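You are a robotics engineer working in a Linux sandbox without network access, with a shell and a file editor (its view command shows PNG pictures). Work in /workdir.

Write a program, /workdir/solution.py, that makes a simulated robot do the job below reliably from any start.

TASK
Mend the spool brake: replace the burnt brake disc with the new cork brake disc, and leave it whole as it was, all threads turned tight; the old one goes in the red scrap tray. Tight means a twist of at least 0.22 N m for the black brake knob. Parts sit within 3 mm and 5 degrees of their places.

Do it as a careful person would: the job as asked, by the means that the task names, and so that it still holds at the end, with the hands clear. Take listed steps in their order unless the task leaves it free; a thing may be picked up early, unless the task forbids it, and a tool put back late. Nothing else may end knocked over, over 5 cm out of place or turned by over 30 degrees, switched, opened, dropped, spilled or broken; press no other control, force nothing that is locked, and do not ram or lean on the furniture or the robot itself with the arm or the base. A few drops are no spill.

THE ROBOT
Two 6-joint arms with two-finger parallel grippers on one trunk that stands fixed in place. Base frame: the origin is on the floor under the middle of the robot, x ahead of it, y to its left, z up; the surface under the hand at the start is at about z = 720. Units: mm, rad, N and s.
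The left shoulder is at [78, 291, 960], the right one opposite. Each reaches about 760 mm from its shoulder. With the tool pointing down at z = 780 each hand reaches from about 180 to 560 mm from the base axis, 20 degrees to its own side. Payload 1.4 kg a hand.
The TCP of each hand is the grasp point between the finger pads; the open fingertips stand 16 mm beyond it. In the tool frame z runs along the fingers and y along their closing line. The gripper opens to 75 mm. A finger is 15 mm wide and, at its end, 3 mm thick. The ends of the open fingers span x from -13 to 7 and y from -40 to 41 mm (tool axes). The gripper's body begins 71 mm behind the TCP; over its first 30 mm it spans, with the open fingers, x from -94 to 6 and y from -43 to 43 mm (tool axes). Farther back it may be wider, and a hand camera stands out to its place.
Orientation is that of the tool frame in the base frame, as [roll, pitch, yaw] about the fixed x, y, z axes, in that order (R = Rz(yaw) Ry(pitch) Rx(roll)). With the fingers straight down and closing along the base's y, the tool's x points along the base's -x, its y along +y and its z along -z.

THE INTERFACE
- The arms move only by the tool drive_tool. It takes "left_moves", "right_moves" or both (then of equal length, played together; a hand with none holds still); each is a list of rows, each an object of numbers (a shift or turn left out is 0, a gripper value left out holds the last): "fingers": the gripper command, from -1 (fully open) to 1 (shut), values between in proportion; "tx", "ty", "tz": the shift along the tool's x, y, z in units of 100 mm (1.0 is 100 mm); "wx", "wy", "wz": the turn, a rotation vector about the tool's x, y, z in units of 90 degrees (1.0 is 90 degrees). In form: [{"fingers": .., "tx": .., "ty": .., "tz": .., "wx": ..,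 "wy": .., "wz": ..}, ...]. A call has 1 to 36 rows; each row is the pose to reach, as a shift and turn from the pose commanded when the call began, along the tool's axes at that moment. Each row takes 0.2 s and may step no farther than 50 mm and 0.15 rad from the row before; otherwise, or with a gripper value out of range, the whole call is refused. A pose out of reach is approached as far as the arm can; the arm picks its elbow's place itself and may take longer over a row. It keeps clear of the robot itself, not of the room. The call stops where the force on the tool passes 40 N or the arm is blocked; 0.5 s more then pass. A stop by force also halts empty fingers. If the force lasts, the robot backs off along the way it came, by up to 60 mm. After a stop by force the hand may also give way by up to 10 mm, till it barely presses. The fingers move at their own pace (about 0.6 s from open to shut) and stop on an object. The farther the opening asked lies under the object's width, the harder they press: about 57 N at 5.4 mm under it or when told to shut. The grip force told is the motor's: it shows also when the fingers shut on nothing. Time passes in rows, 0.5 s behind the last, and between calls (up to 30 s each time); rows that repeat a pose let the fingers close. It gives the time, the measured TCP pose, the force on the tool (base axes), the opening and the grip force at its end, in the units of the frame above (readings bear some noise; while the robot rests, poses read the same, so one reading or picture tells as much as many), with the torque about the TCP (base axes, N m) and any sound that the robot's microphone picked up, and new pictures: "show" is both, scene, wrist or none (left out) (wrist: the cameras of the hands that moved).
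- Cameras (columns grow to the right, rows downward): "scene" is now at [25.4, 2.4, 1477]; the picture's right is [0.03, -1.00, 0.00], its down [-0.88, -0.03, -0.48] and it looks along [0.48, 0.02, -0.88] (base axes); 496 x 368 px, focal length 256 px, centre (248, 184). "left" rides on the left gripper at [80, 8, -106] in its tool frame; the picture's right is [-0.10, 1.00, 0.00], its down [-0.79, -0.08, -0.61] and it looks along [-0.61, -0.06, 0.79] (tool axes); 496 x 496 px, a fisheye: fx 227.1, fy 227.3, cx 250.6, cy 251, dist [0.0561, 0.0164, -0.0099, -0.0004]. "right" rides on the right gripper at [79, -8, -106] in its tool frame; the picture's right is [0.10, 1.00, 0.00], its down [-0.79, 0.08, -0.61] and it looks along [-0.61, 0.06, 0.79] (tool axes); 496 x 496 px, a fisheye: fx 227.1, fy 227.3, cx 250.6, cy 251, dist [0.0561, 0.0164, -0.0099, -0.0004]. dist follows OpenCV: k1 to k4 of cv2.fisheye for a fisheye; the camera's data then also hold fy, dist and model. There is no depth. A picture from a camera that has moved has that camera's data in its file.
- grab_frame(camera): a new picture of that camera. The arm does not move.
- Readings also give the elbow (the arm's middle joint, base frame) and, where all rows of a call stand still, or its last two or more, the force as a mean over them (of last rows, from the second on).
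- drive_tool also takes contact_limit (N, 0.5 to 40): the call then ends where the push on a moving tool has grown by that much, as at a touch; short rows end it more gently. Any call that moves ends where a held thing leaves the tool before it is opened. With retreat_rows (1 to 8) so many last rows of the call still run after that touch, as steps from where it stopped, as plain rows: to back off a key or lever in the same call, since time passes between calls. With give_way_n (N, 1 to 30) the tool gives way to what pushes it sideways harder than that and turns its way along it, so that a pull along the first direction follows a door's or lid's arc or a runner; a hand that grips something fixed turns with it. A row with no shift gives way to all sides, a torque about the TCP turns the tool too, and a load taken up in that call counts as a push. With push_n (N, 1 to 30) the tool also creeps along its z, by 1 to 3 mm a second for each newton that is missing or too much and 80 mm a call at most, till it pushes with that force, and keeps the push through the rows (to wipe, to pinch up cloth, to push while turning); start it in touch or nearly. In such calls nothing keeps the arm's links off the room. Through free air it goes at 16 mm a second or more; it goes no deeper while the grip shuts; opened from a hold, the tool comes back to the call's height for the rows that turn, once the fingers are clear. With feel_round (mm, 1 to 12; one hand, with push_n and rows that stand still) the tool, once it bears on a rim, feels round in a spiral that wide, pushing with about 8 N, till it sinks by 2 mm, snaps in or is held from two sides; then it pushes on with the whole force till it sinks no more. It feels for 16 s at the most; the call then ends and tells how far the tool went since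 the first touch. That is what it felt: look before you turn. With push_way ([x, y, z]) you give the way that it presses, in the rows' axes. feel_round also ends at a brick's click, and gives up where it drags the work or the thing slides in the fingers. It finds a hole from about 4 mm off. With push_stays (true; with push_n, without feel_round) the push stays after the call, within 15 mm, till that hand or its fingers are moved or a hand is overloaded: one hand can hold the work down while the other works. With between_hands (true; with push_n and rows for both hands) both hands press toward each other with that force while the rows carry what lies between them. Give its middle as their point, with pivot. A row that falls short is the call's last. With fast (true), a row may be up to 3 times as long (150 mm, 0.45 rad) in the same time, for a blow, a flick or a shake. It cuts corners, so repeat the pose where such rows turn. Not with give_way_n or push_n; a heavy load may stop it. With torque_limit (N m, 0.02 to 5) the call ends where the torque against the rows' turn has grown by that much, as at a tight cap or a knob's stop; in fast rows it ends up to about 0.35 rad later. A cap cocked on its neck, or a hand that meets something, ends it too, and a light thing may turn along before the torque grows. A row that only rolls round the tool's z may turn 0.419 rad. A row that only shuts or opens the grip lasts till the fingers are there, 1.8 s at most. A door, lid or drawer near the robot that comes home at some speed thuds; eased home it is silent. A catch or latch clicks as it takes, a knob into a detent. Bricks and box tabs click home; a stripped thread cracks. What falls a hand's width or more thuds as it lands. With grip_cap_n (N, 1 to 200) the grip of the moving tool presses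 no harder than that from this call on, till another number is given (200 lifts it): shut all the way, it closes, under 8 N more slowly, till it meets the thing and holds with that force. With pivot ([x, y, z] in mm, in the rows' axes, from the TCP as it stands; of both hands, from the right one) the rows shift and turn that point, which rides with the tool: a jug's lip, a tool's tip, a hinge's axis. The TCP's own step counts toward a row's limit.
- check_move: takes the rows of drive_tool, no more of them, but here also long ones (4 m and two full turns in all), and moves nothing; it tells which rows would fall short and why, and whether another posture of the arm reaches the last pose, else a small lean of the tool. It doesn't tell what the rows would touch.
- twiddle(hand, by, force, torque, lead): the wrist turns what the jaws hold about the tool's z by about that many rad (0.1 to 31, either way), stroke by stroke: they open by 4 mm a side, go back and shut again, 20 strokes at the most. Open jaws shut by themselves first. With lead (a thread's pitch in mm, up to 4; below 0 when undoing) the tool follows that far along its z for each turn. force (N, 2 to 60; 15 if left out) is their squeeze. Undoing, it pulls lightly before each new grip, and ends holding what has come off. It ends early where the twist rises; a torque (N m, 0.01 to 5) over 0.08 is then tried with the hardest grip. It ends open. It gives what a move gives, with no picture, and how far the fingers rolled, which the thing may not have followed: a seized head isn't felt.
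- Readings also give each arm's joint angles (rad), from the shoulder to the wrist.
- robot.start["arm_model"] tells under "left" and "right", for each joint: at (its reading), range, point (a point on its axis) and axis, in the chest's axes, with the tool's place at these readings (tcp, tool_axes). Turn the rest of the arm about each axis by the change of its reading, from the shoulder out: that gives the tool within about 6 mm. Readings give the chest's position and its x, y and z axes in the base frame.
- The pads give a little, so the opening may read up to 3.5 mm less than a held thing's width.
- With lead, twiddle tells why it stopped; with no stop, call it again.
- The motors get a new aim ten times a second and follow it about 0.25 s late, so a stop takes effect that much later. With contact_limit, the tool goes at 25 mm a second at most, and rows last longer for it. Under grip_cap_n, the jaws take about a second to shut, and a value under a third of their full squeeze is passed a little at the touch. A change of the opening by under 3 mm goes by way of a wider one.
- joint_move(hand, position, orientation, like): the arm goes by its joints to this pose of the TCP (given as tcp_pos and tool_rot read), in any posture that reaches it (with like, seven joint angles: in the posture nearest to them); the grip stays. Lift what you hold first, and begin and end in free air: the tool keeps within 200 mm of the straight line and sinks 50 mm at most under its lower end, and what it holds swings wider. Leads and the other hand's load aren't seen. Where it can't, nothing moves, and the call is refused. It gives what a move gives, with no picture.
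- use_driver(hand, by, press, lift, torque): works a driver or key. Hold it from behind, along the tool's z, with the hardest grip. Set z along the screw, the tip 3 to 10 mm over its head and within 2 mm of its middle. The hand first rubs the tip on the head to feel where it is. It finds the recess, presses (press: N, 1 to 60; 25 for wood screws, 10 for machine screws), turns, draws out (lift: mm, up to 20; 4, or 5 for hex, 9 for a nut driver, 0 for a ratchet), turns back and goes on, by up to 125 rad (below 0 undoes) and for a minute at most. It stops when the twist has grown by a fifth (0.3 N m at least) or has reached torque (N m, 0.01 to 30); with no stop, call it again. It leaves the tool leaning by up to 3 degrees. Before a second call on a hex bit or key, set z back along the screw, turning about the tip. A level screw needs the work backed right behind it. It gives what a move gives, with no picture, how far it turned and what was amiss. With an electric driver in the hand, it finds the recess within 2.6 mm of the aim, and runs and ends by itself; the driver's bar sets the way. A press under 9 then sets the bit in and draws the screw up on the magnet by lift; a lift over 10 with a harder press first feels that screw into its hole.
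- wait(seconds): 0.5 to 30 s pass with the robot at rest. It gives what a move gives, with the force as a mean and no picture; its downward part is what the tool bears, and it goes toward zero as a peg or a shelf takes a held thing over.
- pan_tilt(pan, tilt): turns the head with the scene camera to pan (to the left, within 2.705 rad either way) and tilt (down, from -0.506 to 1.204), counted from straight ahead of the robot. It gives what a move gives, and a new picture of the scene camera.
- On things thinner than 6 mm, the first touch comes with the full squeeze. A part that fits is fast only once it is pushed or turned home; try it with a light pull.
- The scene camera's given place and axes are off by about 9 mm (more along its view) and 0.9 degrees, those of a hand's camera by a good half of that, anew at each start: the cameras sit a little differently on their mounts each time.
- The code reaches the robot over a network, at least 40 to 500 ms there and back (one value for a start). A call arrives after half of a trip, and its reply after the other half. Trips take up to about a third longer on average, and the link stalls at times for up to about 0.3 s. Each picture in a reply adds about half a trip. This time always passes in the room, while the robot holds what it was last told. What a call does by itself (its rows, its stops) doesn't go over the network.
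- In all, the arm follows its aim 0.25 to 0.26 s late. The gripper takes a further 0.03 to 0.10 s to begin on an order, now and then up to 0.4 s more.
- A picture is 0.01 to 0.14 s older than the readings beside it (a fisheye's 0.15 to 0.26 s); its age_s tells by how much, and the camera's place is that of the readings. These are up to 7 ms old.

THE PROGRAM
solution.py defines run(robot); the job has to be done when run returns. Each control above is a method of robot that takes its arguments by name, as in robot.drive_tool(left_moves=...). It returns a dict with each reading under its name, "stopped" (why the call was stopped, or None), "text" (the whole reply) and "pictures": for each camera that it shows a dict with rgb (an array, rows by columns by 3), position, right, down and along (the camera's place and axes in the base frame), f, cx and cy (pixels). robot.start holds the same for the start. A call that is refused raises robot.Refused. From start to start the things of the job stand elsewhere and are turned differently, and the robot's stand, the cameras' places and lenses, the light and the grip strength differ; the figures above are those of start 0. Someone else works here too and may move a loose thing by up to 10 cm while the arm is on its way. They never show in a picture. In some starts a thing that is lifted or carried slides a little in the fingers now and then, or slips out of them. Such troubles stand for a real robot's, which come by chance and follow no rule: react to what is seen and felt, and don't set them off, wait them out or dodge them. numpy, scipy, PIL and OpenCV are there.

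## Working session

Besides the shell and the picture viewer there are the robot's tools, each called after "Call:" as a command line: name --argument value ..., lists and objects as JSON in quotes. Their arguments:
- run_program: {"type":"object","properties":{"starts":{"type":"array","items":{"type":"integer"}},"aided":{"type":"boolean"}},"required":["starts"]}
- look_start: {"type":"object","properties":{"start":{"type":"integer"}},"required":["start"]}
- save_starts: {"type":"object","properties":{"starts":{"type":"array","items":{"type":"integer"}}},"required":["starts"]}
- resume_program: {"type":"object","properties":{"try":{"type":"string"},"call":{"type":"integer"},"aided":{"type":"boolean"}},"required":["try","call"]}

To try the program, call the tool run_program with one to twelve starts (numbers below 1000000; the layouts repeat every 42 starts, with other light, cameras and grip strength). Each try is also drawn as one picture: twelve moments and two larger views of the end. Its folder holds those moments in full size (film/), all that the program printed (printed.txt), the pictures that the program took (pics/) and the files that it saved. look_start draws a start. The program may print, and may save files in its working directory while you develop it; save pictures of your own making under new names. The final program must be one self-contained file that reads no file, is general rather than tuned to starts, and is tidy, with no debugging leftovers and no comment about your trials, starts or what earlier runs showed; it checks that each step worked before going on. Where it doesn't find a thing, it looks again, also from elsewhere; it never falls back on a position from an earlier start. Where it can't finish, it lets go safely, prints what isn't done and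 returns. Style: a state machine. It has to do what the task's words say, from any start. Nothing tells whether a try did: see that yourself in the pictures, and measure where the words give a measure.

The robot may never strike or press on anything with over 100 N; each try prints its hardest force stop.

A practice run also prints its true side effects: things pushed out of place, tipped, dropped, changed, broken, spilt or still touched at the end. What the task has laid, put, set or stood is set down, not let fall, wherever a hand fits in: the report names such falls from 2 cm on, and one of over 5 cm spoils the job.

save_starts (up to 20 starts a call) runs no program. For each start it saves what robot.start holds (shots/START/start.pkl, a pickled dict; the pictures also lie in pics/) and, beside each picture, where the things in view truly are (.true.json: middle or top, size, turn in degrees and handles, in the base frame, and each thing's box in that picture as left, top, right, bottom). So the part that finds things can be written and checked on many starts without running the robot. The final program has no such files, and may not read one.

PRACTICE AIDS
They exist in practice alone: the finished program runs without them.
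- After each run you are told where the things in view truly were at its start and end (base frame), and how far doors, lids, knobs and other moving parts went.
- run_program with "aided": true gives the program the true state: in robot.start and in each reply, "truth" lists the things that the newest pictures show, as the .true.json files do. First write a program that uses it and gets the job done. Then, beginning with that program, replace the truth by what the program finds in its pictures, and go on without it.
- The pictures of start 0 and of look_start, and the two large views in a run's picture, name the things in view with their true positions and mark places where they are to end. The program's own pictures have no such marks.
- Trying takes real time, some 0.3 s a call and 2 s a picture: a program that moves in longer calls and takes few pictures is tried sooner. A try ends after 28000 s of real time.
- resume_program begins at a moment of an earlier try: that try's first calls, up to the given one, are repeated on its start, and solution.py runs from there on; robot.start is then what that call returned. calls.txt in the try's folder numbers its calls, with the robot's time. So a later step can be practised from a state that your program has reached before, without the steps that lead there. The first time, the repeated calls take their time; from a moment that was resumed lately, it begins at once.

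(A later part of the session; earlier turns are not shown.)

```bash
cd /workdir && ls && wc -l src/*.py && for s in 42 64; do echo == $s; cat runs/013_start$s/out.txt | cut -c1-220 | tail -60; done
```

```text
dev
pics
runs
shots
solution.py
src
start0
  140 src/10_geometry.py
  223 src/20_view.py
   82 src/30_stand.py
  132 src/40_parts.py
  162 src/45_table.py
  130 src/50_hand.py
   73 src/60_plan.py
  280 src/70_handling.py
   54 src/80_thread.py
  168 src/90_job.py
 1444 total
== 42
  0    0 STATE survey
  3    7 STATE unscrew_knob
  5   19  route knob left lean 13.0 cost 6 veer 0 to [278.  76.] off [-18.4  21.8  -0.9] [1.7 2.1 0.9] mount True
  6   21   home miss [-1.9  0.9 -0.8] F [-2.6  2.3  0.5] lag [-1.1 -1.6 -2.4]
  7   23   home miss [ 1.  -0.2  0. ] F [ 0.4 -0.2  0.2] lag [-1.5 -0.8 -3.7]
 60  247    load knob q0.93 w 42.0 [ 4.7 -0.3 24.2] 11.4 at [-1.7  0.9 96.2] TRUE [-1, 0, 97] t2 y-130
 60  247 STATE park_knob
 61  252    load knob q1.00 w 42.0 [ 3.5 -0.3 25.7] 10.2 at [-115.9   70.7   48.4] TRUE [-113, 77, 52] t1 y-179
 64  258   let go knob TRUE [-117, 79, 0] t0 y-179
 64  258    part knob q0.90 [-120.8   75.8   -1.6] slant 1.1 TRUE [-117, 79, 0] t0 y-179
 64  258 STATE park_hub
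 65  262  route hub left lean 13.0 cost 8 veer 0 to [278. -80.] off [-19.6  20.6  -0.8] [1.6 1.8 0. ] mount True
 66  265   home miss [-1.5 -1.2 -2.2] F [0.  0.4 0.3] lag [-1.4  3.1 -5.6]
 67  267   home miss [-1.  -1.4 -0.3] F [0.  0.3 0.9] lag [-2.   2.5 -6.1]
 69  273 TROUBLE the arm fell short
 69  273 STATE park_hub
 70  277 TROUBLE the hub has slipped out
 70  277 STATE park_hub
 71  278 TROUBLE the hub has slipped out
 71  278 STATE park_hub
 72  280 TROUBLE the hub has slipped out
 72  280 END
== 64
  0    0 STATE survey
  3    7 STATE unscrew_knob
  4   15  route knob right lean 13.0 cost 6 veer 0 to [342.  44.] off [11.   3.7 -1.8] [-1.4  2.   0.3] mount True
  7   22   home miss [ 0.7 -0.8  0.7] F [ 5.   3.  -0.6] lag [ 0.3 -0.6  2. ]
  9   25   home miss [ 0.4 -0.5 -0.2] F [-0.6 -1.3  1.2] lag [ 0.4 -1.1 -2. ]
 62  243    load knob q1.00 w 41.8 [ 1.4 -0.1 25.4] 10.7 at [-1.8  2.1 99.3] TRUE [-2, 1, 100] t1 y-135
 62  243 STATE park_knob
 63  247    load knob q0.98 w 41.8 [ 1.5  0.  25.2] 11.1 at [-129.2   62.1   50.1] TRUE [-128, 60, 50] t3 y-164
 66  253   let go knob TRUE [-127, 60, 0] t0 y-164
 66  253    part knob q0.95 [-129.2   62.2    1.7] slant 0.3 TRUE [-127, 60, 0] t0 y-164
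 66  253 STATE park_hub
 67  256  route hub right lean 13.0 cost 7 veer 0 to [ 342. -104.] off [10.5  5.1 -1.5] [-1.4  1.9  0.1] mount True
 68  259   home miss [ 1.3 -1.7 -1.7] F [-0.4  0.3  0. ] lag [ 0.4 -3.  -6.1]
 71  264   home miss [-0.9 -0.2 -0.3] F [-2.  -1.   0.4] lag [ 1.6 -0.7 -3.1]
 73  270    load hub q0.73 w 48.0 [ 6.7 -0.1 30.6] 12.1 at [-2.5 -2.7 94.9] TRUE [-2, -2, 94] t1 y-128
 74  273    load hub q0.84 w 48.0 [ 6.8 -0.2 30.6] 12.2 at [-127.   -86.3   47.1] TRUE [-127, -85, 48] t1 y-128
 77  279   let go hub TRUE [-127, -86, 0] t0 y-128
 77  279    part hub q0.86 [-126.8  -86.8   -0.9] slant 0.3 TRUE [-127, -86, 0] t0 y-128
 77  279 STATE scrap_burnt_disc
 78  282  route burnt disc right lean 13.0 cost 1 veer 0 to [ 468.9 -237.1] off [11.6  3.1 -1. ] [-1.2  1.9 -0. ] mount True
 79  285   home miss [-1.6  0.1 -0.7] F [ 0.1 -0.7  0.4] lag [-0.2 -0.7 -5.9]
 81  289   home miss [-0.9 -0.   1.2] F [-0.5  0.2  0.7] lag [ 1.   0.9 -2.9]
 83  294    load burnt disc q1.00 w 53.8 [ 2.3 -0.  15.3] 12.4 at [-1.  -2.  97.3] TRUE [-1, -1, 98] t1 y-127
 84  297    load burnt disc q0.97 w 53.6 [ 1.9 -0.1 15.7] 11.9 at [  -0.9 -219.2   53.6] TRUE [-6, -209, 58] t1 y-153
 87  304   let go burnt disc TRUE [-3, -214, 4] t0 y-153
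 87  304    part burnt disc q0.81 [   1.9 -224.6   -2.9] slant 5.5 TRUE [-3, -214, 4] t0 y-153
 87  304 STATE fit_cork_disc
 89  313 TROUBLE the cork disc is not where it was
 89  313 STATE search
 89  313 TROUBLE no search yet
 89  313 STATE search
 89  313 TROUBLE no search yet
 89  313 STATE search
 89  313 TROUBLE no search yet
 90  319 END
```

```bash
cd /workdir && cat src/10_geometry.py src/20_view.py
```

```text
from collections import namedtuple

import cv2
import numpy as np
from scipy import ndimage
from scipy.optimize import least_squares
from scipy.spatial.transform import Rotation

UP = np.array([0.0, 0.0, 1.0])
DEG = np.pi / 180


class Trouble(Exception):
    """A step did not work."""


# ---------------------------------------------------------------- geometry

def turn(vector):
    return cv2.Rodrigues(np.asarray(vector, float))[0]


def turn_vector(matrix):
    return Rotation.from_matrix(matrix).as_rotvec()


def pose(position=(0, 0, 0), axes=None):
    frame = np.eye(4)
    frame[:3, 3] = position
    if axes is not None:
        frame[:3, :3] = axes
    return frame


def inverse(frame):
    return pose(-frame[:3, :3].T @ frame[:3, 3], frame[:3, :3].T)


def carry(frame, points):
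    """Points given in a frame, expressed in that frame's parent."""
    return np.asarray(points, float) @ frame[:3, :3].T + frame[:3, 3]


def shifted(frame, shift):
    return pose(frame[:3, 3] + shift, frame[:3, :3])


def raised(frame, height):
    return shifted(frame, height * UP)


def swung(frame, point, vector):
    """The frame turned by a rotation vector about a point."""
    axes = turn(vector)
    return pose(point + axes @ (frame[:3, 3] - point), axes @ frame[:3, :3])


def gap(a, b):
    """Distance and angle between two poses."""
    return (np.linalg.norm(a[:3, 3] - b[:3, 3]),
            np.linalg.norm(turn_vector(a[:3, :3].T @ b[:3, :3])))


def line(a, b, step=35.0, angle=0.11):
    """Evenly spaced poses from a (left out) to b."""
    distance, twist = gap(a, b)
    count = int(max(distance / step, twist / angle)) + 1
    vector = turn_vector(b[:3, :3] @ a[:3, :3].T)
    return [pose(a[:3, 3] + (b[:3, 3] - a[:3, 3]) * share, turn(vector * share) @ a[:3, :3])
            for share in np.arange(1, count + 1) / count]


def unit(vectors):
    return vectors / (np.linalg.norm(vectors, axis=-1, keepdims=True) + 1e-12)


def heading(angle):
    return np.array([np.cos(angle), np.sin(angle), 0.0])


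def tool_axes(yaw, lean):
    """Fingers down and leaning forward along the heading, their closing line level."""
    return turn([0, 0, yaw]) @ turn([0, -lean, 0]) @ np.diag([-1.0, 1.0, -1.0])


def angle_about(axis, a, b):
    """The turn about an axis that takes one direction toward another."""
    return np.arctan2(axis @ np.cross(a, b), a @ b - (a @ axis) * (b @ axis))


def levelled(frame, height):
    """The frame stood upright at a height."""
    return pose(np.r_[frame[:2, 3], height], turn(np.arctan2(frame[1, 0], frame[0, 0]) * UP))


def slant(frame):
    return np.arccos(min(frame[2, 2], 1.0))


class Kinematics:
    """An arm of a swivel, three parallel hinges and two wrist joints whose axes meet."""

    JOINTS = [0, 1, 3, 4, 5, 6]
    LEAST_ELBOW = 0.8

    def __init__(self, model, chest):
        self.home = np.array(model["at"])[self.JOINTS]
        self.limits = np.array(model["range"])[self.JOINTS] + [0.06, -0.06]
        self.limits[2, 0] = self.LEAST_ELBOW
        self.points = carry(chest, model["point"])[self.JOINTS]
        self.axes = unit(np.array(model["axis"])[self.JOINTS] @ chest[:3, :3].T)
        axes = Rotation.from_matrix(np.array(model["tool_axes"]).T).as_matrix()
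        self.tool = chest @ pose(model["tcp"], axes)
        roll = self.axes[5]
        self.wrist = self.points[5] + roll * (roll @ (self.points[4] - self.points[5]))

    def reaches(self, target):
        """Whether all joints stay well within their ranges at this pose."""
        swivel, hinge, _, _, sway, roll = self.axes
        base, shoulder, elbow, knuckle = self.points[:4]
        motion = target @ inverse(self.tool)
        around = angle_about(swivel, self.wrist - base, carry(motion, self.wrist) - base)
        motion = swung(motion, base, -around * swivel)
        pitch = angle_about(hinge, roll, motion[:3, :3] @ roll)
        span = carry(motion, self.wrist) - turn(pitch * hinge) @ (self.wrist - knuckle) - shoulder
        upper, lower = elbow - shoulder, knuckle - elbow
        cosine = ((span @ span - upper @ upper - lower @ lower)
                  / (2 * np.linalg.norm(upper) * np.linalg.norm(lower)))
        if abs(cosine) >= 1:
            return False
        bend = np.arccos(cosine) - angle_about(hinge, upper, lower)
        lift = angle_about(hinge, upper + turn(bend * hinge) @ lower, span)
        rest = turn(-pitch * hinge) @ motion[:3, :3]
        aside = angle_about(sway, roll, rest @ roll)
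        twist = angle_about(roll, sway, turn(-aside * sway) @ rest @ sway)
        angles = self.home + [around, lift, bend, pitch - lift - bend, aside, twist]
        return bool(np.all((angles > self.limits[:, 0]) & (angles < self.limits[:, 1])))

    def bearing(self, point):
        return np.arctan2(point[1] - self.points[0, 1], point[0] - self.points[0, 0])

# ---------------------------------------------------------------- pictures

class View:
    """A picture, with the pose of its camera as well as that is known."""

    def __init__(self, picture, frame=None):
        self.rgb = np.asarray(picture["rgb"], np.float32)
        self.focal = np.array([picture["f"], picture.get("fy", picture["f"])])
        self.centre = np.array([picture["cx"], picture["cy"]])
        self.dist = picture.get("dist")
        axes = np.array([picture["right"], picture["down"], picture["along"]]).T
        told = pose(picture["position"], Rotation.from_matrix(axes).as_matrix())
        self.frame = told if frame is None else frame
        self.bright = self.rgb.max(axis=2)
        self.hidden = np.zeros(self.bright.shape, np.uint8)
        if self.dist is not None:
            rows, columns = np.indices(self.bright.shape)
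            self.hidden[np.hypot(columns - self.centre[0], rows - self.centre[1]) > 262] = 1
        pale = self.rgb[(self.rgb.min(axis=2) > 0.72 * self.bright)
                        & (self.bright > np.percentile(self.bright, 55))]
        self.white = np.median(pale, axis=0) if len(pale) else np.full(3, 160.0)

    def _spread(self, angle):
        return 1 + sum(k * angle ** (2 * n + 2) for n, k in enumerate(self.dist))

    def project(self, points):
        """Pixels of points given in the camera's frame."""
        if self.dist is None:
            return points[..., :2] / np.maximum(points[..., 2:], 1.0) * self.focal + self.centre
        radius = np.hypot(points[..., 0], points[..., 1]) + 1e-9
        angle = np.minimum(np.arctan2(radius, points[..., 2]), 1.5)
        scale = angle * self._spread(angle) / radius
        return points[..., :2] * scale[..., None] * self.focal + self.centre

    def pixels(self, points):
        """Pixels of points given in the base frame."""
        return self.project(carry(inverse(self.frame), points))

    def sample(self, image, pixels, order=1, outside=0.0):
        return ndimage.map_coordinates(image, [pixels[..., 1], pixels[..., 0]],
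                                       order=order, cval=outside)

    def shows(self, pixels):
        return self.sample(self.hidden, pixels, order=0, outside=1) == 0

    def hide(self, pixels):
        """Marks the hull of these pixels as covered."""
        hull = cv2.convexHull(np.int32(np.round(pixels)))
        cv2.fillConvexPoly(self.hidden, hull, 1)
        cv2.polylines(self.hidden, [hull], True, 1, 4)

    def edges(self, images, pixels, normals, reach, floor):
        """The nearest edge along each normal, and whether there is one.

        In a single image an edge is a rise; in several it is a change of any kind."""
        steps = np.arange(-reach - 2, reach + 2.01, 0.5)
        across = normals[:, ::-1] * [-1, 1]
        spots = pixels[:, None] + steps[:, None] * normals[:, None]
        profiles = [sum(self.sample(image, spots + side * across[:, None]) for side in (-1, 0, 1))
                    for image in images]
        slopes = ndimage.gaussian_filter1d(profiles, 1.5, order=1, mode="nearest") * 2 / 3
        slope = slopes[0] if len(images) == 1 else np.linalg.norm(slopes, axis=0)
        peak = (slope >= np.roll(slope, 1, 1)) & (slope > np.roll(slope, -1, 1)) & (slope > floor)
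        peak[:, :4] = peak[:, -4:] = False
        best = np.where(peak, slope * np.exp(-0.5 * (steps / reach) ** 2), -1).argmax(1)
        best = np.clip(best, 1, len(steps) - 2)
        index = np.arange(len(pixels))
        before, at, after = (slope[index, best + k] for k in (-1, 0, 1))
        fine = np.clip(0.5 * (before - after) / np.minimum(before - 2 * at + after, -1e-9), -1, 1)
        return pixels + (steps[best] + 0.5 * fine)[:, None] * normals, peak[index, best]

    def normals(self, points, along, outward):
        """Pixels of edge points (camera frame) and the edges' outward normals in the picture."""
        pixels = self.project(points)
        normals = unit(self.project(points + 0.1 * along) - pixels)[:, ::-1] * [-1, 1]
        side = ((self.project(points + 0.1 * outward) - pixels) * normals).sum(1)
        return pixels, normals * np.where(side < 0, -1, 1)[:, None]


class Plan:
    """A picture redrawn as a map of the level plane at a height, its colours balanced."""

    def __init__(self, view, middle, half, height, cell):
        self.cell = cell
        steps = np.arange(-half, half + cell / 2, cell)
        x, y = np.meshgrid(middle[0] + steps, middle[1] + steps, indexing="ij")
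        self.points = np.stack([x, y, np.full_like(x, height)], -1)
        pixels = view.pixels(self.points)
        self.seen = view.shows(pixels)
        self.rgb = np.stack([view.sample(view.rgb[..., k], pixels) for k in range(3)], -1) / view.white

    def mask(self, colour):
        return colour(self.rgb) & self.seen


def shares(rgb):
    """Red, and green and blue as shares of it."""
    red = rgb[..., 0] + 0.01
    return red, rgb[..., 1] / red, rgb[..., 2] / red


def is_orange(rgb):
    red, green, blue = shares(rgb)
    return (red > 0.5) & (green > 0.52) & (green < 0.8) & (blue < 0.47)


def is_red(rgb):
    red, green, blue = shares(rgb)
    return (red > 0.18) & (green < 0.48) & (blue < 0.52)


def is_wood(rgb):
    red, green, blue = shares(rgb)
    return (red > 0.3) & (green > 0.66) & (green < 0.92) & (blue > 0.42) & (blue < 0.78)


def is_cork(rgb):
    red, green, blue = shares(rgb)
    return (red > 0.3) & (green > 0.6) & (green < 0.92) & (blue > 0.35) & (blue < 0.78)


def is_pale(rgb):
    return (rgb.min(-1) > 0.55) & (rgb.min(-1) > 0.85 * rgb.max(-1))


def is_dark(rgb):
    red, green, blue = shares(rgb)
    return (rgb.max(-1) < 0.62) & (green > 0.65) & (blue > 0.5) & (blue < 1.45)


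def nudge(change):
    return pose(change[:3], turn(change[3:]))


def robust_fit(misfit, start, spread, tolerance):
    """Parameters that make the misfit (pixels) small; spread is how far each may stray from 0."""
    values = np.array(start, float)
    for _ in range(8):
        residual = misfit(values)
        jacobian = np.array([(misfit(values + 1e-3 * step) - residual) / 1e-3
                             for step in np.diag(spread)]).T
        weight = 1 / (1 + (residual / tolerance) ** 2) / (0.6 * tolerance) ** 2
        normal = jacobian.T @ (jacobian * weight[:, None]) + np.eye(len(values))
        step = np.linalg.solve(normal, jacobian.T @ (weight * residual) + values / spread)
        values -= step * spread
        if np.abs(step).max() < 1e-3:
            break
    return values


# ---------------------------------------------------------------- the fingers in a hand's camera

# Corners of a finger's outline in tool axes, y counted outward from its pad.
FINGER = np.array([[5.58, 2.74, 16.3], [5.52, 7.54, -10.34], [6.03, 24.33, -52.0],
                   [4.94, 0.29, 17.17], [-7.02, -0.26, 14.92], [-46.08, 1.91, -28.7]])
FINGER_EDGES = [(0, 1, 8, 1), (1, 2, 14, 1), (4, 5, 12, -1), (3, 4, 3, -1), (3, 0, 1, 0)]
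FINGERTIP = np.array([-1.0, 0.0, 16.0])


def finger_corners(corners, width, side):
    return (corners + [0, width / 2, 0]) * [1, side, 1]


def finger_outline(width):
    points, along, outward = [], [], []
    for side in (-1, 1):
        corners = finger_corners(FINGER, width, side)
        for first, last, count, way in FINGER_EDGES:
            for share in np.arange(1, count + 1) / (count + 1):
                points.append(corners[first] + share * (corners[last] - corners[first]))
                along.append(unit(corners[last] - corners[first]))
                outward.append([0, side * way, way == 0])
    return np.array(points), np.array(along), np.array(outward, float)


def fit_mount(views, mount, width):
    """The camera's true place on the hand, from the outline of the open fingers."""
    points, along, outward = finger_outline(width)
    spread = np.array([4.5, 4.5, 4.5, 0.006, 0.006, 0.006])
    change = np.zeros(6)
    for reach in (24, 12, 6, 3, 3):
        to_camera = inverse(mount @ nudge(change))
        axes = to_camera[:3, :3].T
        found = []
        for view in views:
            pixels, normals = view.normals(carry(to_camera, points), along @ axes, outward @ axes)
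            spots, good = view.edges([view.bright], pixels, normals, reach, 6)
            good &= view.sample(view.bright, spots - 2 * normals) < 90
            found.append((spots, normals, good))

        def misfit(values):
            pixels = views[0].project(carry(inverse(mount @ nudge(values)), points))
            return np.concatenate([((pixels - spots) * normals).sum(1)[good]
                                   for spots, normals, good in found])

        change = robust_fit(misfit, change, spread, max(0.5, reach / 5))
    share = np.sum(np.abs(misfit(change)) < 0.6) / (len(points) * len(views))
    return mount @ nudge(change), share


def hide_fingers(view, mount, width):
    """Marks what the hand itself covers in its camera's picture."""
    to_camera = inverse(mount)
    root = np.array([[8, 30, -72.0], [-70, 0, -58.0], [-30, 26, -72.0]])
    shapes = [np.array([[x, y, -66.0] for x in (-90, -20, 10) for y in (-65, 0, 65)]
                       + [[x, y, -130.0] for x in (-60, 0) for y in (-45, 45)])]
    for side in (-1, 1):
        corners = finger_corners(np.vstack([FINGER, root]), width, side)
        pad = finger_corners(np.array([[5.5, 0, -10.0], [5.5, 0, -60.0]]), width, side)
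        shapes.append(np.vstack([corners[[0, 1, 3, 4, 5]], pad[:1]]))
        shapes.append(np.vstack([corners[[1, 2, 5, 6, 7, 8]], pad]))
    for shape in shapes:
        view.hide(view.project(carry(to_camera, shape)))


def hand_points(opening):
    """Points that span the fingers, the gripper's body and the camera, in tool axes."""
    finger = np.array([[7, 1, 18.5], [-7, 1, 17], [6, 8, -10], [-25, 6, -10], [6, 17, -32],
                       [-48, 10, -30], [6, 26, -55], [-70, 12, -58]])
    body = [[x, y, -71] for x in (-94, -44, 6) for y in (-55, -20, 20, 55)]
    camera = [[x, y, z] for x in (40, 66, 94) for y in (-22, 0, 22) for z in (-96, -118)]
    return np.vstack([finger_corners(finger, opening, side) for side in (-1, 1)] + [body, camera])
```

```bash
cd /workdir && cat src/30_stand.py src/40_parts.py src/45_table.py
```

```text
# ---------------------------------------------------------------- finding the stand

TABLE = 720.0
PLATE_HALF, PLATE_HEIGHT, PLATE_BEVEL = 70.0, 12.0, 2.0
SPINDLE_TOP = 81.0
BOLTS = np.array([[x, y, 14.5] for x in (-56, 56) for y in (-56, 56)])


def slab_outline(eye, half, height, bevel, count=15):
    """Silhouette of a rectangular slab with rounded edges, seen from a point of its frame."""
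    points, along, outward = [], [], []
    for side in range(4):
        normal, tangent = heading(side * np.pi / 2), heading((side + 1) * np.pi / 2)
        depth, length = half[side % 2], half[1 - side % 2] - 10
        core = normal * (depth - bevel) + UP * (bevel if eye @ normal > depth else height - bevel)
        out = unit(np.cross(tangent, core - eye))
        out *= np.sign(out @ normal)
        points.append(core + bevel * out + np.linspace(-length, length, count)[:, None] * tangent)
        along.append(np.tile(tangent, (count, 1)))
        outward.append(np.tile(out, (count, 1)))
    return np.vstack(points), np.vstack(along), np.vstack(outward)


def find_bolt(view, pixel, radius):
    """Middle of a steel bolt head on the orange plate, or None."""
    span = int(radius + 5)
    offsets = np.stack(np.meshgrid(*[np.arange(-span, span + 1.0)] * 2), -1).reshape(-1, 2)
    distance = np.linalg.norm(offsets, axis=1)
    inner, rim = distance < radius + 1, (distance > radius + 1) & (distance < radius + 2.5)
    for _ in range(3):
        spots = pixel + offsets
        red, blue = (view.sample(view.rgb[..., k], spots) for k in (0, 2))
        colour = (red - blue) / (red + 1)
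        plate = np.median(colour[rim])
        weight = np.clip((1 - colour[inner] / max(plate, 0.1)) * 2 - 0.4, 0, 1)
        if plate < 0.4 or weight.sum() < 0.25 * radius ** 2:
            return None
        pixel = weight @ spots[inner] / weight.sum()
    clear = view.shows(spots[rim]).all() and np.percentile(red[rim], 8) > 0.55 * np.median(red[rim])
    return pixel if clear else None


def fit_slab(view, frame, shape, image, floor, reaches, bolts=()):
    """A slab's pose in the camera's frame, and how many outline points on each side bear it out.

    The guess may be well off sideways, as the hand's pose and the slab's place both are unsure."""
    guess = inverse(view.frame) @ frame
    spread = np.array([15, 15, 8, 0.05, 0.05, 0.1])
    change = np.zeros(6)
    for reach in reaches:
        seen = guess @ nudge(change)
        points, along, outward = slab_outline(inverse(seen)[:3, 3], *shape)
        axes = seen[:3, :3].T
        pixels, normals = view.normals(carry(seen, points), along @ axes, outward @ axes)
        spots, good = view.edges([image], pixels, normals, reach, floor)
        good &= view.shows(spots + 2 * normals) & view.shows(spots - 2 * normals)
        good &= view.sample(view.bright, spots + 3 * normals) > 0.4 * np.median(view.bright)
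        heads = []
        for bolt in bolts if reach < 6 else ():
            middle = carry(seen, bolt)
            pixel = find_bolt(view, view.project(middle), 8 * view.focal[0] / np.linalg.norm(middle))
            if pixel is not None:
                heads.append((bolt, pixel))

        def misfit(values):
            moved = guess @ nudge(values)
            outline = ((view.project(carry(moved, points)) - spots) * normals).sum(1)[good]
            return np.concatenate([outline] + [view.project(carry(moved, bolt)) - pixel
                                               for bolt, pixel in heads for _ in range(2)])

        change = robust_fit(misfit, change, spread, max(0.5, reach / 5))
    good[good] = np.abs(misfit(change)[:good.sum()]) < 0.8
    return guess @ nudge(change), good.reshape(4, -1).sum(1)


def fit_stand(view, frame, reaches=(24, 12, 6, 3, 3)):
    """The stand's pose in the camera's frame, or None."""
    shape = ((PLATE_HALF, PLATE_HALF), PLATE_HEIGHT, PLATE_BEVEL)
    seen, support = fit_slab(view, frame, shape, view.rgb[..., 2] - view.rgb[..., 0], 7, reaches, BOLTS)
    return seen if support.sum() >= 24 and np.sort(support)[1] >= 4 else None



# ---------------------------------------------------------------- the round parts

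PAD = np.array([1.5, 0.0, 13.0])


class Part:
    """A stack of cylinders (radius, bottom, top), and what is known of its whereabouts."""

    def __init__(self, name, cylinders, colour, seat, width, low):
        self.name, self.cylinders, self.colour = name, cylinders, colour
        self.seat = seat        # height of its underside over the table when fitted
        self.width = width      # where the fingers hold it
        self.low = low          # height of the fingertips over its underside
        self.radius, _, self.brim = max(cylinders)
        self.height = cylinders[-1][2]
        self.base, self.local = None, None
        self.missing = False

    @property
    def frame(self):
        """Pose of the middle of its underside."""
        return self.local if self.base is None else self.base.frame @ self.local

    def put(self, base, frame):
        """Notes where it is, and what it goes with: the stand, the tray, a part, a hand or None."""
        self.base, self.missing = base, False
        self.local = frame if base is None else inverse(base.frame) @ frame

    def hold(self, lean):
        """Its best pose in a hand that leans so far."""
        axes = tool_axes(0, lean)
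        pad_height = ((PAD - hand_points(0)[:2]) @ axes[2]).max()
        return inverse(pose((self.low + pad_height) * UP - axes @ PAD, axes))

    def contrast(self, view):
        """Images in which the part's outline shows."""
        red, green, blue = np.moveaxis(view.rgb, -1, 0)
        if self.colour is is_cork:
            return [red, green, blue]
        return [green - red] if self.colour is is_red else [view.bright]

    def covers(self, eye, points):
        """Whether the part lies on the lines of sight through these points of its frame."""
        rays = points - eye
        nearest = -(rays[:, :2] @ eye[:2]) / (rays[:, :2] ** 2).sum(1)
        hit = np.zeros(len(points), bool)
        for radius, bottom, top in self.cylinders:
            ends = (np.array([[bottom], [top]]) - eye[2]) / rays[:, 2]
            closest = eye + np.clip(nearest, ends.min(0), ends.max(0))[:, None] * rays
            hit |= np.hypot(closest[:, 0], closest[:, 1]) < radius
        return hit

    def rims(self):
        """Points on the cylinders' rims, and the outward direction at each."""
        angles = np.arange(48) * np.pi / 24
        spokes = np.stack([np.cos(angles), np.sin(angles), 0 * angles], 1)
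        points = [radius * spokes + height * UP
                  for radius, *heights in self.cylinders for height in heights]
        return np.vstack(points), np.tile(spokes, (len(points), 1))

    def outline(self, eye):
        """The rim points that show as edges from a point of the part's frame."""
        points, outward = self.rims()
        if self.colour is is_cork:
            shown = points[:, 2] == self.height
        else:
            shown = ~self.covers(eye, points + 0.3 * outward)
        return points[shown], np.cross(UP, outward[shown]), outward[shown]

    def hide(self, view):
        """Marks what the part covers in a picture."""
        for points in self.rims()[0].reshape(len(self.cylinders), -1, 3):
            view.hide(view.pixels(carry(self.frame, points)))


def grasp(frame, yaw, hold):
    """The hand's pose that goes with a part's pose and hold, seen from a heading."""
    tilt = turn(unit(np.cross(UP, frame[:3, 2])) * slant(frame))
    return pose(frame[:3, 3], tilt @ turn(yaw * UP)) @ inverse(hold)


def fit_part(view, part, frame, spread, reaches=(10, 6, 3, 3)):
    """A part's pose, and how well the picture bears it out (0 to 1).

    Spread is how far the guess may be off along and about its own axes."""
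    guess = inverse(view.frame) @ frame
    images, change = part.contrast(view), np.zeros(6)
    for reach in reaches:
        seen = guess @ nudge(change)
        points, along, outward = part.outline(inverse(seen)[:3, 3])
        axes = seen[:3, :3].T
        pixels, normals = view.normals(carry(seen, points), along @ axes, outward @ axes)
        spots, good = view.edges(images, pixels, normals, reach, 3)
        shown = view.shows(pixels + 2 * normals) & view.shows(pixels - 2 * normals)
        good &= shown

        def misfit(values):
            pixels = view.project(carry(guess @ nudge(values), points))
            return ((pixels - spots) * normals).sum(1)[good]

        change = robust_fit(misfit, change, np.array(spread, float), max(0.8, reach / 5))
    seen = guess @ nudge(change)
    rim, outward = part.rims()
    face = view.project(carry(seen, (rim - 4 * outward)[rim[:, 2] == part.brim]))
    rgb = np.stack([view.sample(view.rgb[..., k], face) for k in range(3)], -1) / view.white
    coloured = np.sum(part.colour(rgb) & view.shows(face)) / max(view.shows(face).sum(), 12)
    sharp = np.sum(np.abs(misfit(change)) < 1.5) / max(shown.sum(), 0.5 * len(points))
    return view.frame @ seen, sharp * min(1.0, 1.5 * coloured)


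def part_candidates(view, part, middle, half, count=4):
    """Likely places of a part that stands upright within a square, at the height of its middle."""
    plan = Plan(view, middle, half + part.radius, middle[2] + part.brim, 2.0)
    smooth = ndimage.gaussian_filter(plan.rgb, (0.8, 0.8, 0))
    slope_x, slope_y = np.gradient(np.log(smooth + 0.1), axis=(0, 1))
    inside = ndimage.binary_erosion(plan.seen, iterations=2)
    coloured = plan.mask(part.colour).astype(float)
    rim, face = 0.0, 0.0
    for angle in np.arange(24) * np.pi / 12:
        cos, sin = np.cos(angle), np.sin(angle)
        across = np.linalg.norm(slope_x * cos + slope_y * sin, axis=-1)
        along = np.linalg.norm(slope_y * cos - slope_x * sin, axis=-1)
        edge = np.clip((across - 2 * along) / 0.08, 0, 1) * inside
        spoke = np.array([cos, sin]) / plan.cell
        rim = rim + np.roll(edge, np.int32(np.round(-spoke * part.radius)), (0, 1))
        face = face + np.roll(coloured, np.int32(np.round(-spoke * (part.radius - 5))), (0, 1))
    score = ndimage.gaussian_filter(rim * face, 0.7)
    score[np.abs(plan.points[..., :2] - middle[:2]).max(-1) > half] = 0
    peaks = (score == ndimage.maximum_filter(score, 9)) & (score > 50)
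    return plan.points[peaks][np.argsort(-score[peaks])[:count]] - part.brim * UP


# ---------------------------------------------------------------- the table and what is on it

MIDDLE = np.array([450.0, 0.0, TABLE])
CLUTTER_HEIGHT = 70.0


class Slab:
    """A flat, rectangular thing of one colour: the stand's plate, the tray or the peg board."""

    def __init__(self, name, half, face, height, colour, hollow=0.0):
        self.name, self.half, self.colour = name, np.array(half), colour
        self.face = face        # height of the surface on which a part would lie
        self.height = height
        self.hollow = hollow    # radius within which other things cover it
        self.frame = None

    def beyond(self, points, frame=None):
        """How far points lie outside its outline."""
        local = carry(inverse(self.frame if frame is None else frame), points)
        return (np.abs(local[..., :2]) - self.half).max(-1)

    def hide(self, view):
        edge = np.linspace(-1, 1, 5)
        box = np.array([[x, y, z] for x in edge for y in edge for z in (0, 1)])
        view.hide(view.pixels(carry(self.frame, box * np.r_[self.half + 8, self.height])))

    def find(self, view, middle, half):
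        """Its likeliest pose within a square, or None."""
        cell, span = 4.0, np.linalg.norm(self.half) + 16
        plan = Plan(view, middle, half + span, TABLE + max(self.face, self.height / 2), cell)
        coloured = np.float32(plan.mask(self.colour))
        votes = coloured - plan.mask(is_pale)
        steps = cell * np.arange(-int(span / cell), int(span / cell) + 1)
        offsets = np.stack(np.meshgrid(steps, steps, [0], indexing="ij"), -1)[:, :, 0]
        clear = np.linalg.norm(offsets, axis=-1) >= self.hollow
        best, found = 0.42, None
        for yaw in np.arange(0, 90 if self.half[0] == self.half[1] else 180, 5) * DEG:
            beyond = self.beyond(offsets, pose(axes=turn(yaw * UP)))
            inner, outer = (beyond < 0) & (beyond > -25) & clear, (beyond >= 0) & (beyond < 16)
            score = (cv2.filter2D(votes, -1, np.float32(inner / inner.sum()), borderType=0)
                     - cv2.filter2D(coloured, -1, np.float32(outer / outer.sum()), borderType=0))
            if score.max() > best:
                best = score.max()
                x, y, _ = plan.points.reshape(-1, 3)[score.argmax()]
                found = pose([x, y, TABLE], turn(yaw * UP))
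        return found


def bare_table(plan, stand):
    """The even, pale surface that joins on to the stand."""
    shade = np.log(ndimage.gaussian_filter(plan.rgb, (1, 1, 0)) + 0.05)
    slope = np.abs(np.gradient(shade, plan.cell, axis=(0, 1)))
    even = np.hypot(*slope).max(-1) < 0.005
    regions, _ = ndimage.label(ndimage.binary_opening(even & plan.mask(is_pale), iterations=2))
    joined = np.unique(regions[(stand.beyond(plan.points) < 45) & (regions > 0)])
    bare = np.isin(regions, joined)
    return ndimage.binary_dilation(bare, iterations=2, mask=plan.mask(is_pale))


class Bench:
    """What is known of the table and of the things on it."""

    def __init__(self):
        self.stand = Slab("stand", (PLATE_HALF, PLATE_HALF), PLATE_HEIGHT, 15, is_orange, 50)
        self.tray = Slab("scrap tray", (65, 80), 4, 30, is_red)
        self.board = Slab("peg board", (85, 135), 12, 30, is_wood)
        self.knob = Part("knob", [(14, 0, 12), (21, 12, 24)], is_dark, 72, 42, 6)
        self.bush = Part("bush", [(16, 0, 12)], is_red, 60, 32, 2.5)
        self.hub = Part("hub", [(45.7, 0, 4), (25, 4, 36)], is_dark, 24, 49, 12)
        self.burnt = Part("burnt disc", [(28.15, 0, 6)], is_dark, 18, 56, -3.5)
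        self.cork = Part("cork disc", [(28, 0, 6)], is_cork, 18, 56, -3.5)
        self.parts = [self.knob, self.bush, self.hub, self.burnt, self.cork]
        self.plan = self.bare = self.clutter = None

    @property
    def slabs(self):
        return [slab for slab in (self.stand, self.tray, self.board) if slab.frame is not None]

    def survey(self, view):
        """Charts the table from a picture of the head's camera."""
        for slab in (self.stand, self.tray, self.board):
            slab.frame = slab.find(view, MIDDLE, 450)
            if slab.frame is None:
                raise Trouble(f"the {slab.name} is not in sight")
        seen = fit_stand(view, self.stand.frame, (3, 2, 2))
        if seen is not None:
            self.stand.frame[:3, :3] = levelled(view.frame @ seen, TABLE)[:3, :3]
        self.plan = Plan(view, MIDDLE, 560, TABLE, 4.0)
        self.bare = bare_table(self.plan, self.stand)
        self.clutter = self.plan.seen & ~self.plan.mask(is_pale)
        for slab in self.slabs:
            self.clutter &= slab.beyond(self.plan.points) > 24

    def seat(self, part):
        return raised(self.stand.frame, part.seat)

    def on_axis(self, frame):
        return np.linalg.norm(frame[:2, 3] - self.stand.frame[:2, 3]) < 5

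    def apart(self, point):
        """How far each cell of the chart lies from a point, seen from above."""
        return np.linalg.norm(self.plan.points[..., :2] - point[:2], axis=-1)

    def others(self, part):
        """The parts whose places are known, but for this one and what rides on it."""
        return [other for other in self.parts if other is not part and not other.missing
                and other.local is not None and (part is None or other.base is not part)]

    def heights(self, part):
        """The top of everything but this part, widened a little."""
        heights = np.where(self.clutter, TABLE + CLUTTER_HEIGHT, TABLE)
        for slab in self.slabs:
            heights[slab.beyond(self.plan.points) < 0] = TABLE + slab.height
        heights[self.tray.beyond(self.plan.points) < -6] = TABLE + self.tray.face
        heights[self.apart(self.stand.frame[:3, 3]) < 8] = TABLE + SPINDLE_TOP
        for other in self.others(part):
            apart = self.apart(other.frame[:3, 3])
            for radius, _, top in other.cylinders:
                heights[apart < radius] = np.maximum(heights[apart < radius], other.frame[2, 3] + top)
        return ndimage.maximum_filter(heights, 5)

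    def depths(self, heights, points):
        """How deep points lie under these heights."""
        cells = np.round((points[:, :2] - self.plan.points[0, 0, :2]) / self.plan.cell)
        return heights[tuple(np.int32(cells).clip(0, len(heights) - 1).T)] - points[:, 2]

    def spots(self, part, kept=None):
        """Places on the bare table with room for a part and the fingers, each with its cost."""
        free = self.bare.copy()
        for slab in self.slabs:
            free &= slab.beyond(self.plan.points) > 6
        for other in self.others(part):
            free &= self.apart(other.frame[:3, 3]) > other.radius + 12
        if kept is not None:
            free &= self.apart(kept[:3, 3]) > self.hub.radius + 12
        spare = ndimage.distance_transform_edt(free) * self.plan.cell - max(part.radius, 38)
        cost = 0.04 * self.apart(self.stand.frame[:3, 3]) + 0.6 * np.maximum(16 - spare, 0)
        cost[spare < 0] = np.inf
        spots = []
        while len(spots) < 14 and cost.min() < np.inf:
            point = self.plan.points.reshape(-1, 3)[cost.argmin()]
            spots.append((cost.min(), pose(point)))
            cost[self.apart(point) < 30] = np.inf
        return spots

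    def is_free(self, view, point, part):
        """Whether a close view shows bare table there; if not, the place is struck off."""
        for thing in self.slabs + self.others(part):
            thing.hide(view)
        plan = Plan(view, point, part.radius, TABLE, 3.0)
        inside = np.linalg.norm(plan.points - point, axis=-1) < part.radius
        tinted = plan.mask(lambda rgb: rgb.min(-1) < 0.7 * rgb.max(-1))
        if np.sum(tinted & inside) < 12:
            return True
        self.bare &= self.apart(point) > part.radius
        return False

    def surface(self, point):
        """Height of the surface on which a part would lie there."""
        return TABLE + max([slab.face for slab in self.slabs if slab.beyond(point) < 0], default=0)
```

```bash
cd /workdir && cat src/50_hand.py src/60_plan.py src/80_thread.py
```

```text
# ---------------------------------------------------------------- an arm with its hand

OPEN = 75.0
PLATFORM_FRONT, PLATFORM_SIDE, PLATFORM_TOP = 174.0, 445.0, 856.0


class Hand:
    """Its poses are true ones: the readings, corrected by what its camera last saw."""

    def __init__(self, robot, side):
        self.robot, self.side = robot, side
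        start = robot.start
        chest = pose(start["chest position"],
                     Rotation.from_matrix(np.array(start["chest axes"]).T).as_matrix())
        self.arm = Kinematics(start["arm_model"][side], chest)
        self.take(start)
        self.command = self.reading
        self.offset, self.tilt, self.corrected = np.zeros(3), np.eye(3), False
        self.open_views = [View(start["pictures"][side])]
        self.mount = inverse(self.reading) @ self.open_views[0].frame
        self.told_mount, self.calibrated = self.mount, False

    def take(self, reply):
        self.reply = reply
        axes = Rotation.from_euler("xyz", reply[self.side + "_tool_rot"]).as_matrix()
        self.reading = pose(reply[self.side + "_tcp_pos"], axes)
        self.width = reply[self.side + "_width"]
        self.force = np.array(reply[self.side + "_ft_force"])
        self.moment = np.array(reply[self.side + "_moment"])

    def as_true(self, frame):
        return pose(frame[:3, 3] + self.offset, self.tilt @ frame[:3, :3])

    def as_read(self, frame):
        return pose(frame[:3, 3] - self.offset, self.tilt.T @ frame[:3, :3])

    @property
    def frame(self):
        return self.as_true(self.reading)

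    @property
    def aim(self):
        return self.as_true(self.command)

    def correct(self, camera):
        """Takes in the camera's true pose."""
        true = camera @ inverse(self.mount)
        self.offset = true[:3, 3] - self.reading[:3, 3]
        self.tilt = true[:3, :3] @ self.reading[:3, :3].T
        self.corrected = True

    def bearing(self, frame):
        return self.arm.bearing(frame[:3, 3])

    def platform_depth(self, frame):
        """How far the hand would have to rise to be clear of the robot's own platform."""
        points = carry(self.as_read(frame), hand_points(OPEN))
        over = (points[:, 0] < PLATFORM_FRONT) & (np.abs(points[:, 1]) < PLATFORM_SIDE)
        return np.max(PLATFORM_TOP - points[over, 2], initial=-np.inf)

    def reaches(self, frame):
        """Whether it gets there and well above, with something to spare."""
        farther = shifted(frame, 12 * heading(self.bearing(frame)))
        higher = raised(farther, max(30, TABLE + 140 - frame[2, 3]))
        return self.platform_depth(frame) <= 0 and all(
            self.arm.reaches(self.as_read(each)) for each in (frame, farther, higher))

    def raised_pose(self, bearing, radius):
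        """A pose high over the table, in a direction from the shoulder."""
        point = np.r_[self.arm.points[0, :2], 990.0] + radius * heading(bearing)
        return self.as_true(pose(point, tool_axes(bearing, 0.2)))

    def porch(self, frame):
        """The high pose by which it comes from its rest to a place over the table, and goes back."""
        radius = np.linalg.norm(frame[:2, 3] - self.arm.points[0, :2])
        return self.raised_pose(self.bearing(frame), np.clip(radius, 270, 340))

    def rest_pose(self):
        return self.raised_pose(0.8 if self.side == "left" else -0.8, 275)

    def steer(self, target):
        """The aim that makes up for the soft arm's present lag."""
        lag = self.aim[:3, 3] - self.frame[:3, 3]
        sag = turn_vector(self.aim[:3, :3] @ self.frame[:3, :3].T)
        return pose(target[:3, 3] + lag.clip(-14, 14), turn(sag.clip(-0.1, 0.1)) @ target[:3, :3])

    def run(self, steps, **options):
        """Plays (pose as read, opening or None) pairs; tells why it stopped, if it did."""
        for first in range(0, len(steps), 36):
            batch, rows = steps[first:first + 36], []
            for frame, opening in batch:
                step = inverse(self.command) @ frame
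                values = np.r_[step[:3, 3] / 100, turn_vector(step[:3, :3]) / (90 * DEG)]
                rows.append(dict(zip(("tx", "ty", "tz", "wx", "wy", "wz"), values.tolist())))
                if opening is not None:
                    rows[-1]["fingers"] = float(1 - 2 * opening / OPEN)
            self.take(self.robot.drive_tool(**{self.side + "_moves": rows}, **options))
            self.command = batch[-1][0]
            short = "out of reach" in self.reply["text"] or gap(self.command, self.reading)[0] > 30
            if self.reply["stopped"] or short:
                self.command = self.reading
                return self.reply["stopped"] or "the arm fell short"
        return None

    def go(self, *stations, step=35.0, opening=None, **options):
        """Moves in straight lines and comes to rest."""
        frames, last = [], self.aim
        for station in stations:
            frames += line(last, station, step) + [station]
            last = station
        stopped = self.run([(self.as_read(frame), opening) for frame in frames + [last]], **options)
        if stopped:
            raise Trouble(stopped)

    def view(self):
        picture = self.reply["pictures"][self.side]
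        if not self.calibrated and self.width > OPEN - 1:
            self.open_views.append(View(picture))
            mount, share = fit_mount(self.open_views[-3:], self.told_mount, OPEN)
            if share > 0.5:
                self.mount, self.calibrated = mount, share > 0.75
        view = View(picture, self.frame @ self.mount)
        hide_fingers(view, self.mount, self.width)
        return view

    def look(self, *stations, **options):
        self.go(*stations, show="wrist", **options)
        return self.view()


# ---------------------------------------------------------------- choosing hands and postures

LEANS = np.array([-20, -14, -8, 0, 7, 13, 19, 25, 30, 35]) * DEG
VEERS = np.array([0, -12, 12, -25, 25, -40, 40, -55, 55, -70, 70]) * DEG
EASY_LEAN = 11 * DEG

Posture = namedtuple("Posture", "cost frame yaw")
Route = namedtuple("Route", "cost hand hold take give")


def cheapest(options):
    return min((option for option in options if option is not None),
               key=lambda option: option.cost, default=None)


class Planner:
    """Weighs the ways of handling one part: the hand should lean little and touch nothing."""

    def __init__(self, bench, part, swing=0.0):
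        self.bench, self.part = bench, part
        self.swing = swing      # how far the hand has to turn either way at the spindle
        self.heights = bench.heights(part)
        self.points = hand_points(OPEN)

    def intrusion(self, frame):
        depths = self.bench.depths(self.heights, carry(frame, self.points))
        depths[self.points[:, 2] > 0] -= 14
        return np.maximum(depths + 8, 0).sum()

    def posture(self, hand, hold, places):
        """The best of these (cost, pose) places and a heading there, or None."""
        options = []
        for cost, frame in places:
            swing = self.swing if self.bench.on_axis(frame) else 0.0
            for veer in VEERS:
                yaw = hand.bearing(frame) + veer
                grasps = [grasp(frame, yaw + side, hold) for side in {-swing, 0.0, swing}]
                price = cost + 0.1 * abs(veer) / DEG + 0.5 * max(map(self.intrusion, grasps))
                options.append((Posture(price, frame, yaw), grasps))
        options.sort(key=lambda option: option[0].cost)
        return next((posture for posture, grasps in options if all(map(hand.reaches, grasps))), None)

    def route(self, hands, source, places):
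        """The best way to take the part and set it down at one of the places, or None."""
        best, least = None, min((cost for cost, _ in places), default=0)
        for lean in sorted(LEANS, key=lambda lean: abs(lean - EASY_LEAN)):
            hold, cost = self.part.hold(lean), 0.35 * abs(lean - EASY_LEAN) / DEG
            for hand in hands:
                take = self.posture(hand, hold, [(cost, source)])
                if take is None or best and take.cost + least >= best.cost:
                    continue
                give = self.posture(hand, hold, places)
                if give is not None:
                    best = cheapest([best, Route(take.cost + give.cost, hand, hold, take, give)])
        return best

    def relays(self, hands, places):
        """Spots on the table from which the part can be taken on to one of the places."""
        onward = [(cost, frame, self.route(hands, frame, places))
                  for cost, frame in self.bench.spots(self.part)]
        return [(cost + route.cost, frame) for cost, frame, route in onward if route]

    def safe_level(self, hand, start, goal, hold):
        """The lowest height at which the hand, with what it holds, can pass between two poses."""
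        points = self.points
        if hold is not None:
            rims = self.part.rims()[0][::4]
            points = np.vstack([points, carry(hold, rims), carry(hold, rims / 2), hold[:3, 3]])
        return max(frame[2, 3] + max(self.bench.depths(self.heights, carry(frame, points)).max() + 18,
                                     hand.platform_depth(frame) + 10)
                   for frame in [start] + line(start, goal, 10.0, 0.06))


# ---------------------------------------------------------------- turning the knob

STROKE_OPENING = 60.0
GRIP_RISE = 5.0


class Strokes:
    """Commands that turn a hand about the spindle's true axis, learnt at three headings."""

    def __init__(self, handler, yaw, swing, hold, height, observe, way):
        self.hand, self.stand = handler.hand, handler.bench.stand
        self.yaw, self.hold = yaw, hold
        self.start, self.end = -way * swing, way * swing
        angles, biases = [self.start, 0.0, self.end], []
        for angle in angles:
            hand = self.hand
            goal = hand.steer(self.true(angle, height))
            observe(hand.look(*line(hand.aim, goal, angle=0.25)))
            biases.append(np.r_[hand.command[:3, 3] - hand.frame[:3, 3],
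                                turn_vector(hand.command[:3, :3] @ hand.frame[:3, :3].T)])
        self.bias = np.polyfit(angles, biases, 2)

    def true(self, angle, height):
        return grasp(raised(self.stand.frame, height), self.yaw + angle, self.hold)

    def command(self, angle, height):
        true, bias = self.true(angle, height), angle ** np.array([2, 1, 0]) @ self.bias
        return pose(true[:3, 3] + bias[:3], turn(bias[3:]) @ true[:3, :3])

    def sweep(self, start, end, height, pace=0.135):
        count = int(abs(end - start) / pace) + 1
        return [(self.command(angle, height), None) for angle in np.linspace(start, end, count + 1)[1:]]

    def run(self, steps, **options):
        stopped = self.hand.run(steps, **options)
        if stopped:
            raise Trouble(stopped)

    def regrip(self, angle, height, new_height):
        """Opens at one heading, and shuts again at the stroke's start."""
        here, there = self.command(angle, height), self.command(self.start, new_height)
        self.run([(here, None), (here, STROKE_OPENING)] + self.sweep(angle, self.start, new_height)
                 + [(there, None), (there, 0)])

    def lifts(self, steps, angle, height):
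        """Plays the steps, then pulls lightly; tells whether the knob follows upward."""
        before = self.hand.reading[2, 3]
        self.run(steps + [(self.command(angle, height + 12), None)] * 2)
        if self.hand.reading[2, 3] - before < 3:
            return False
        self.run([(self.command(angle, height + 22), None)] * 2)
        return self.hand.reading[2, 3] - before > 9
```

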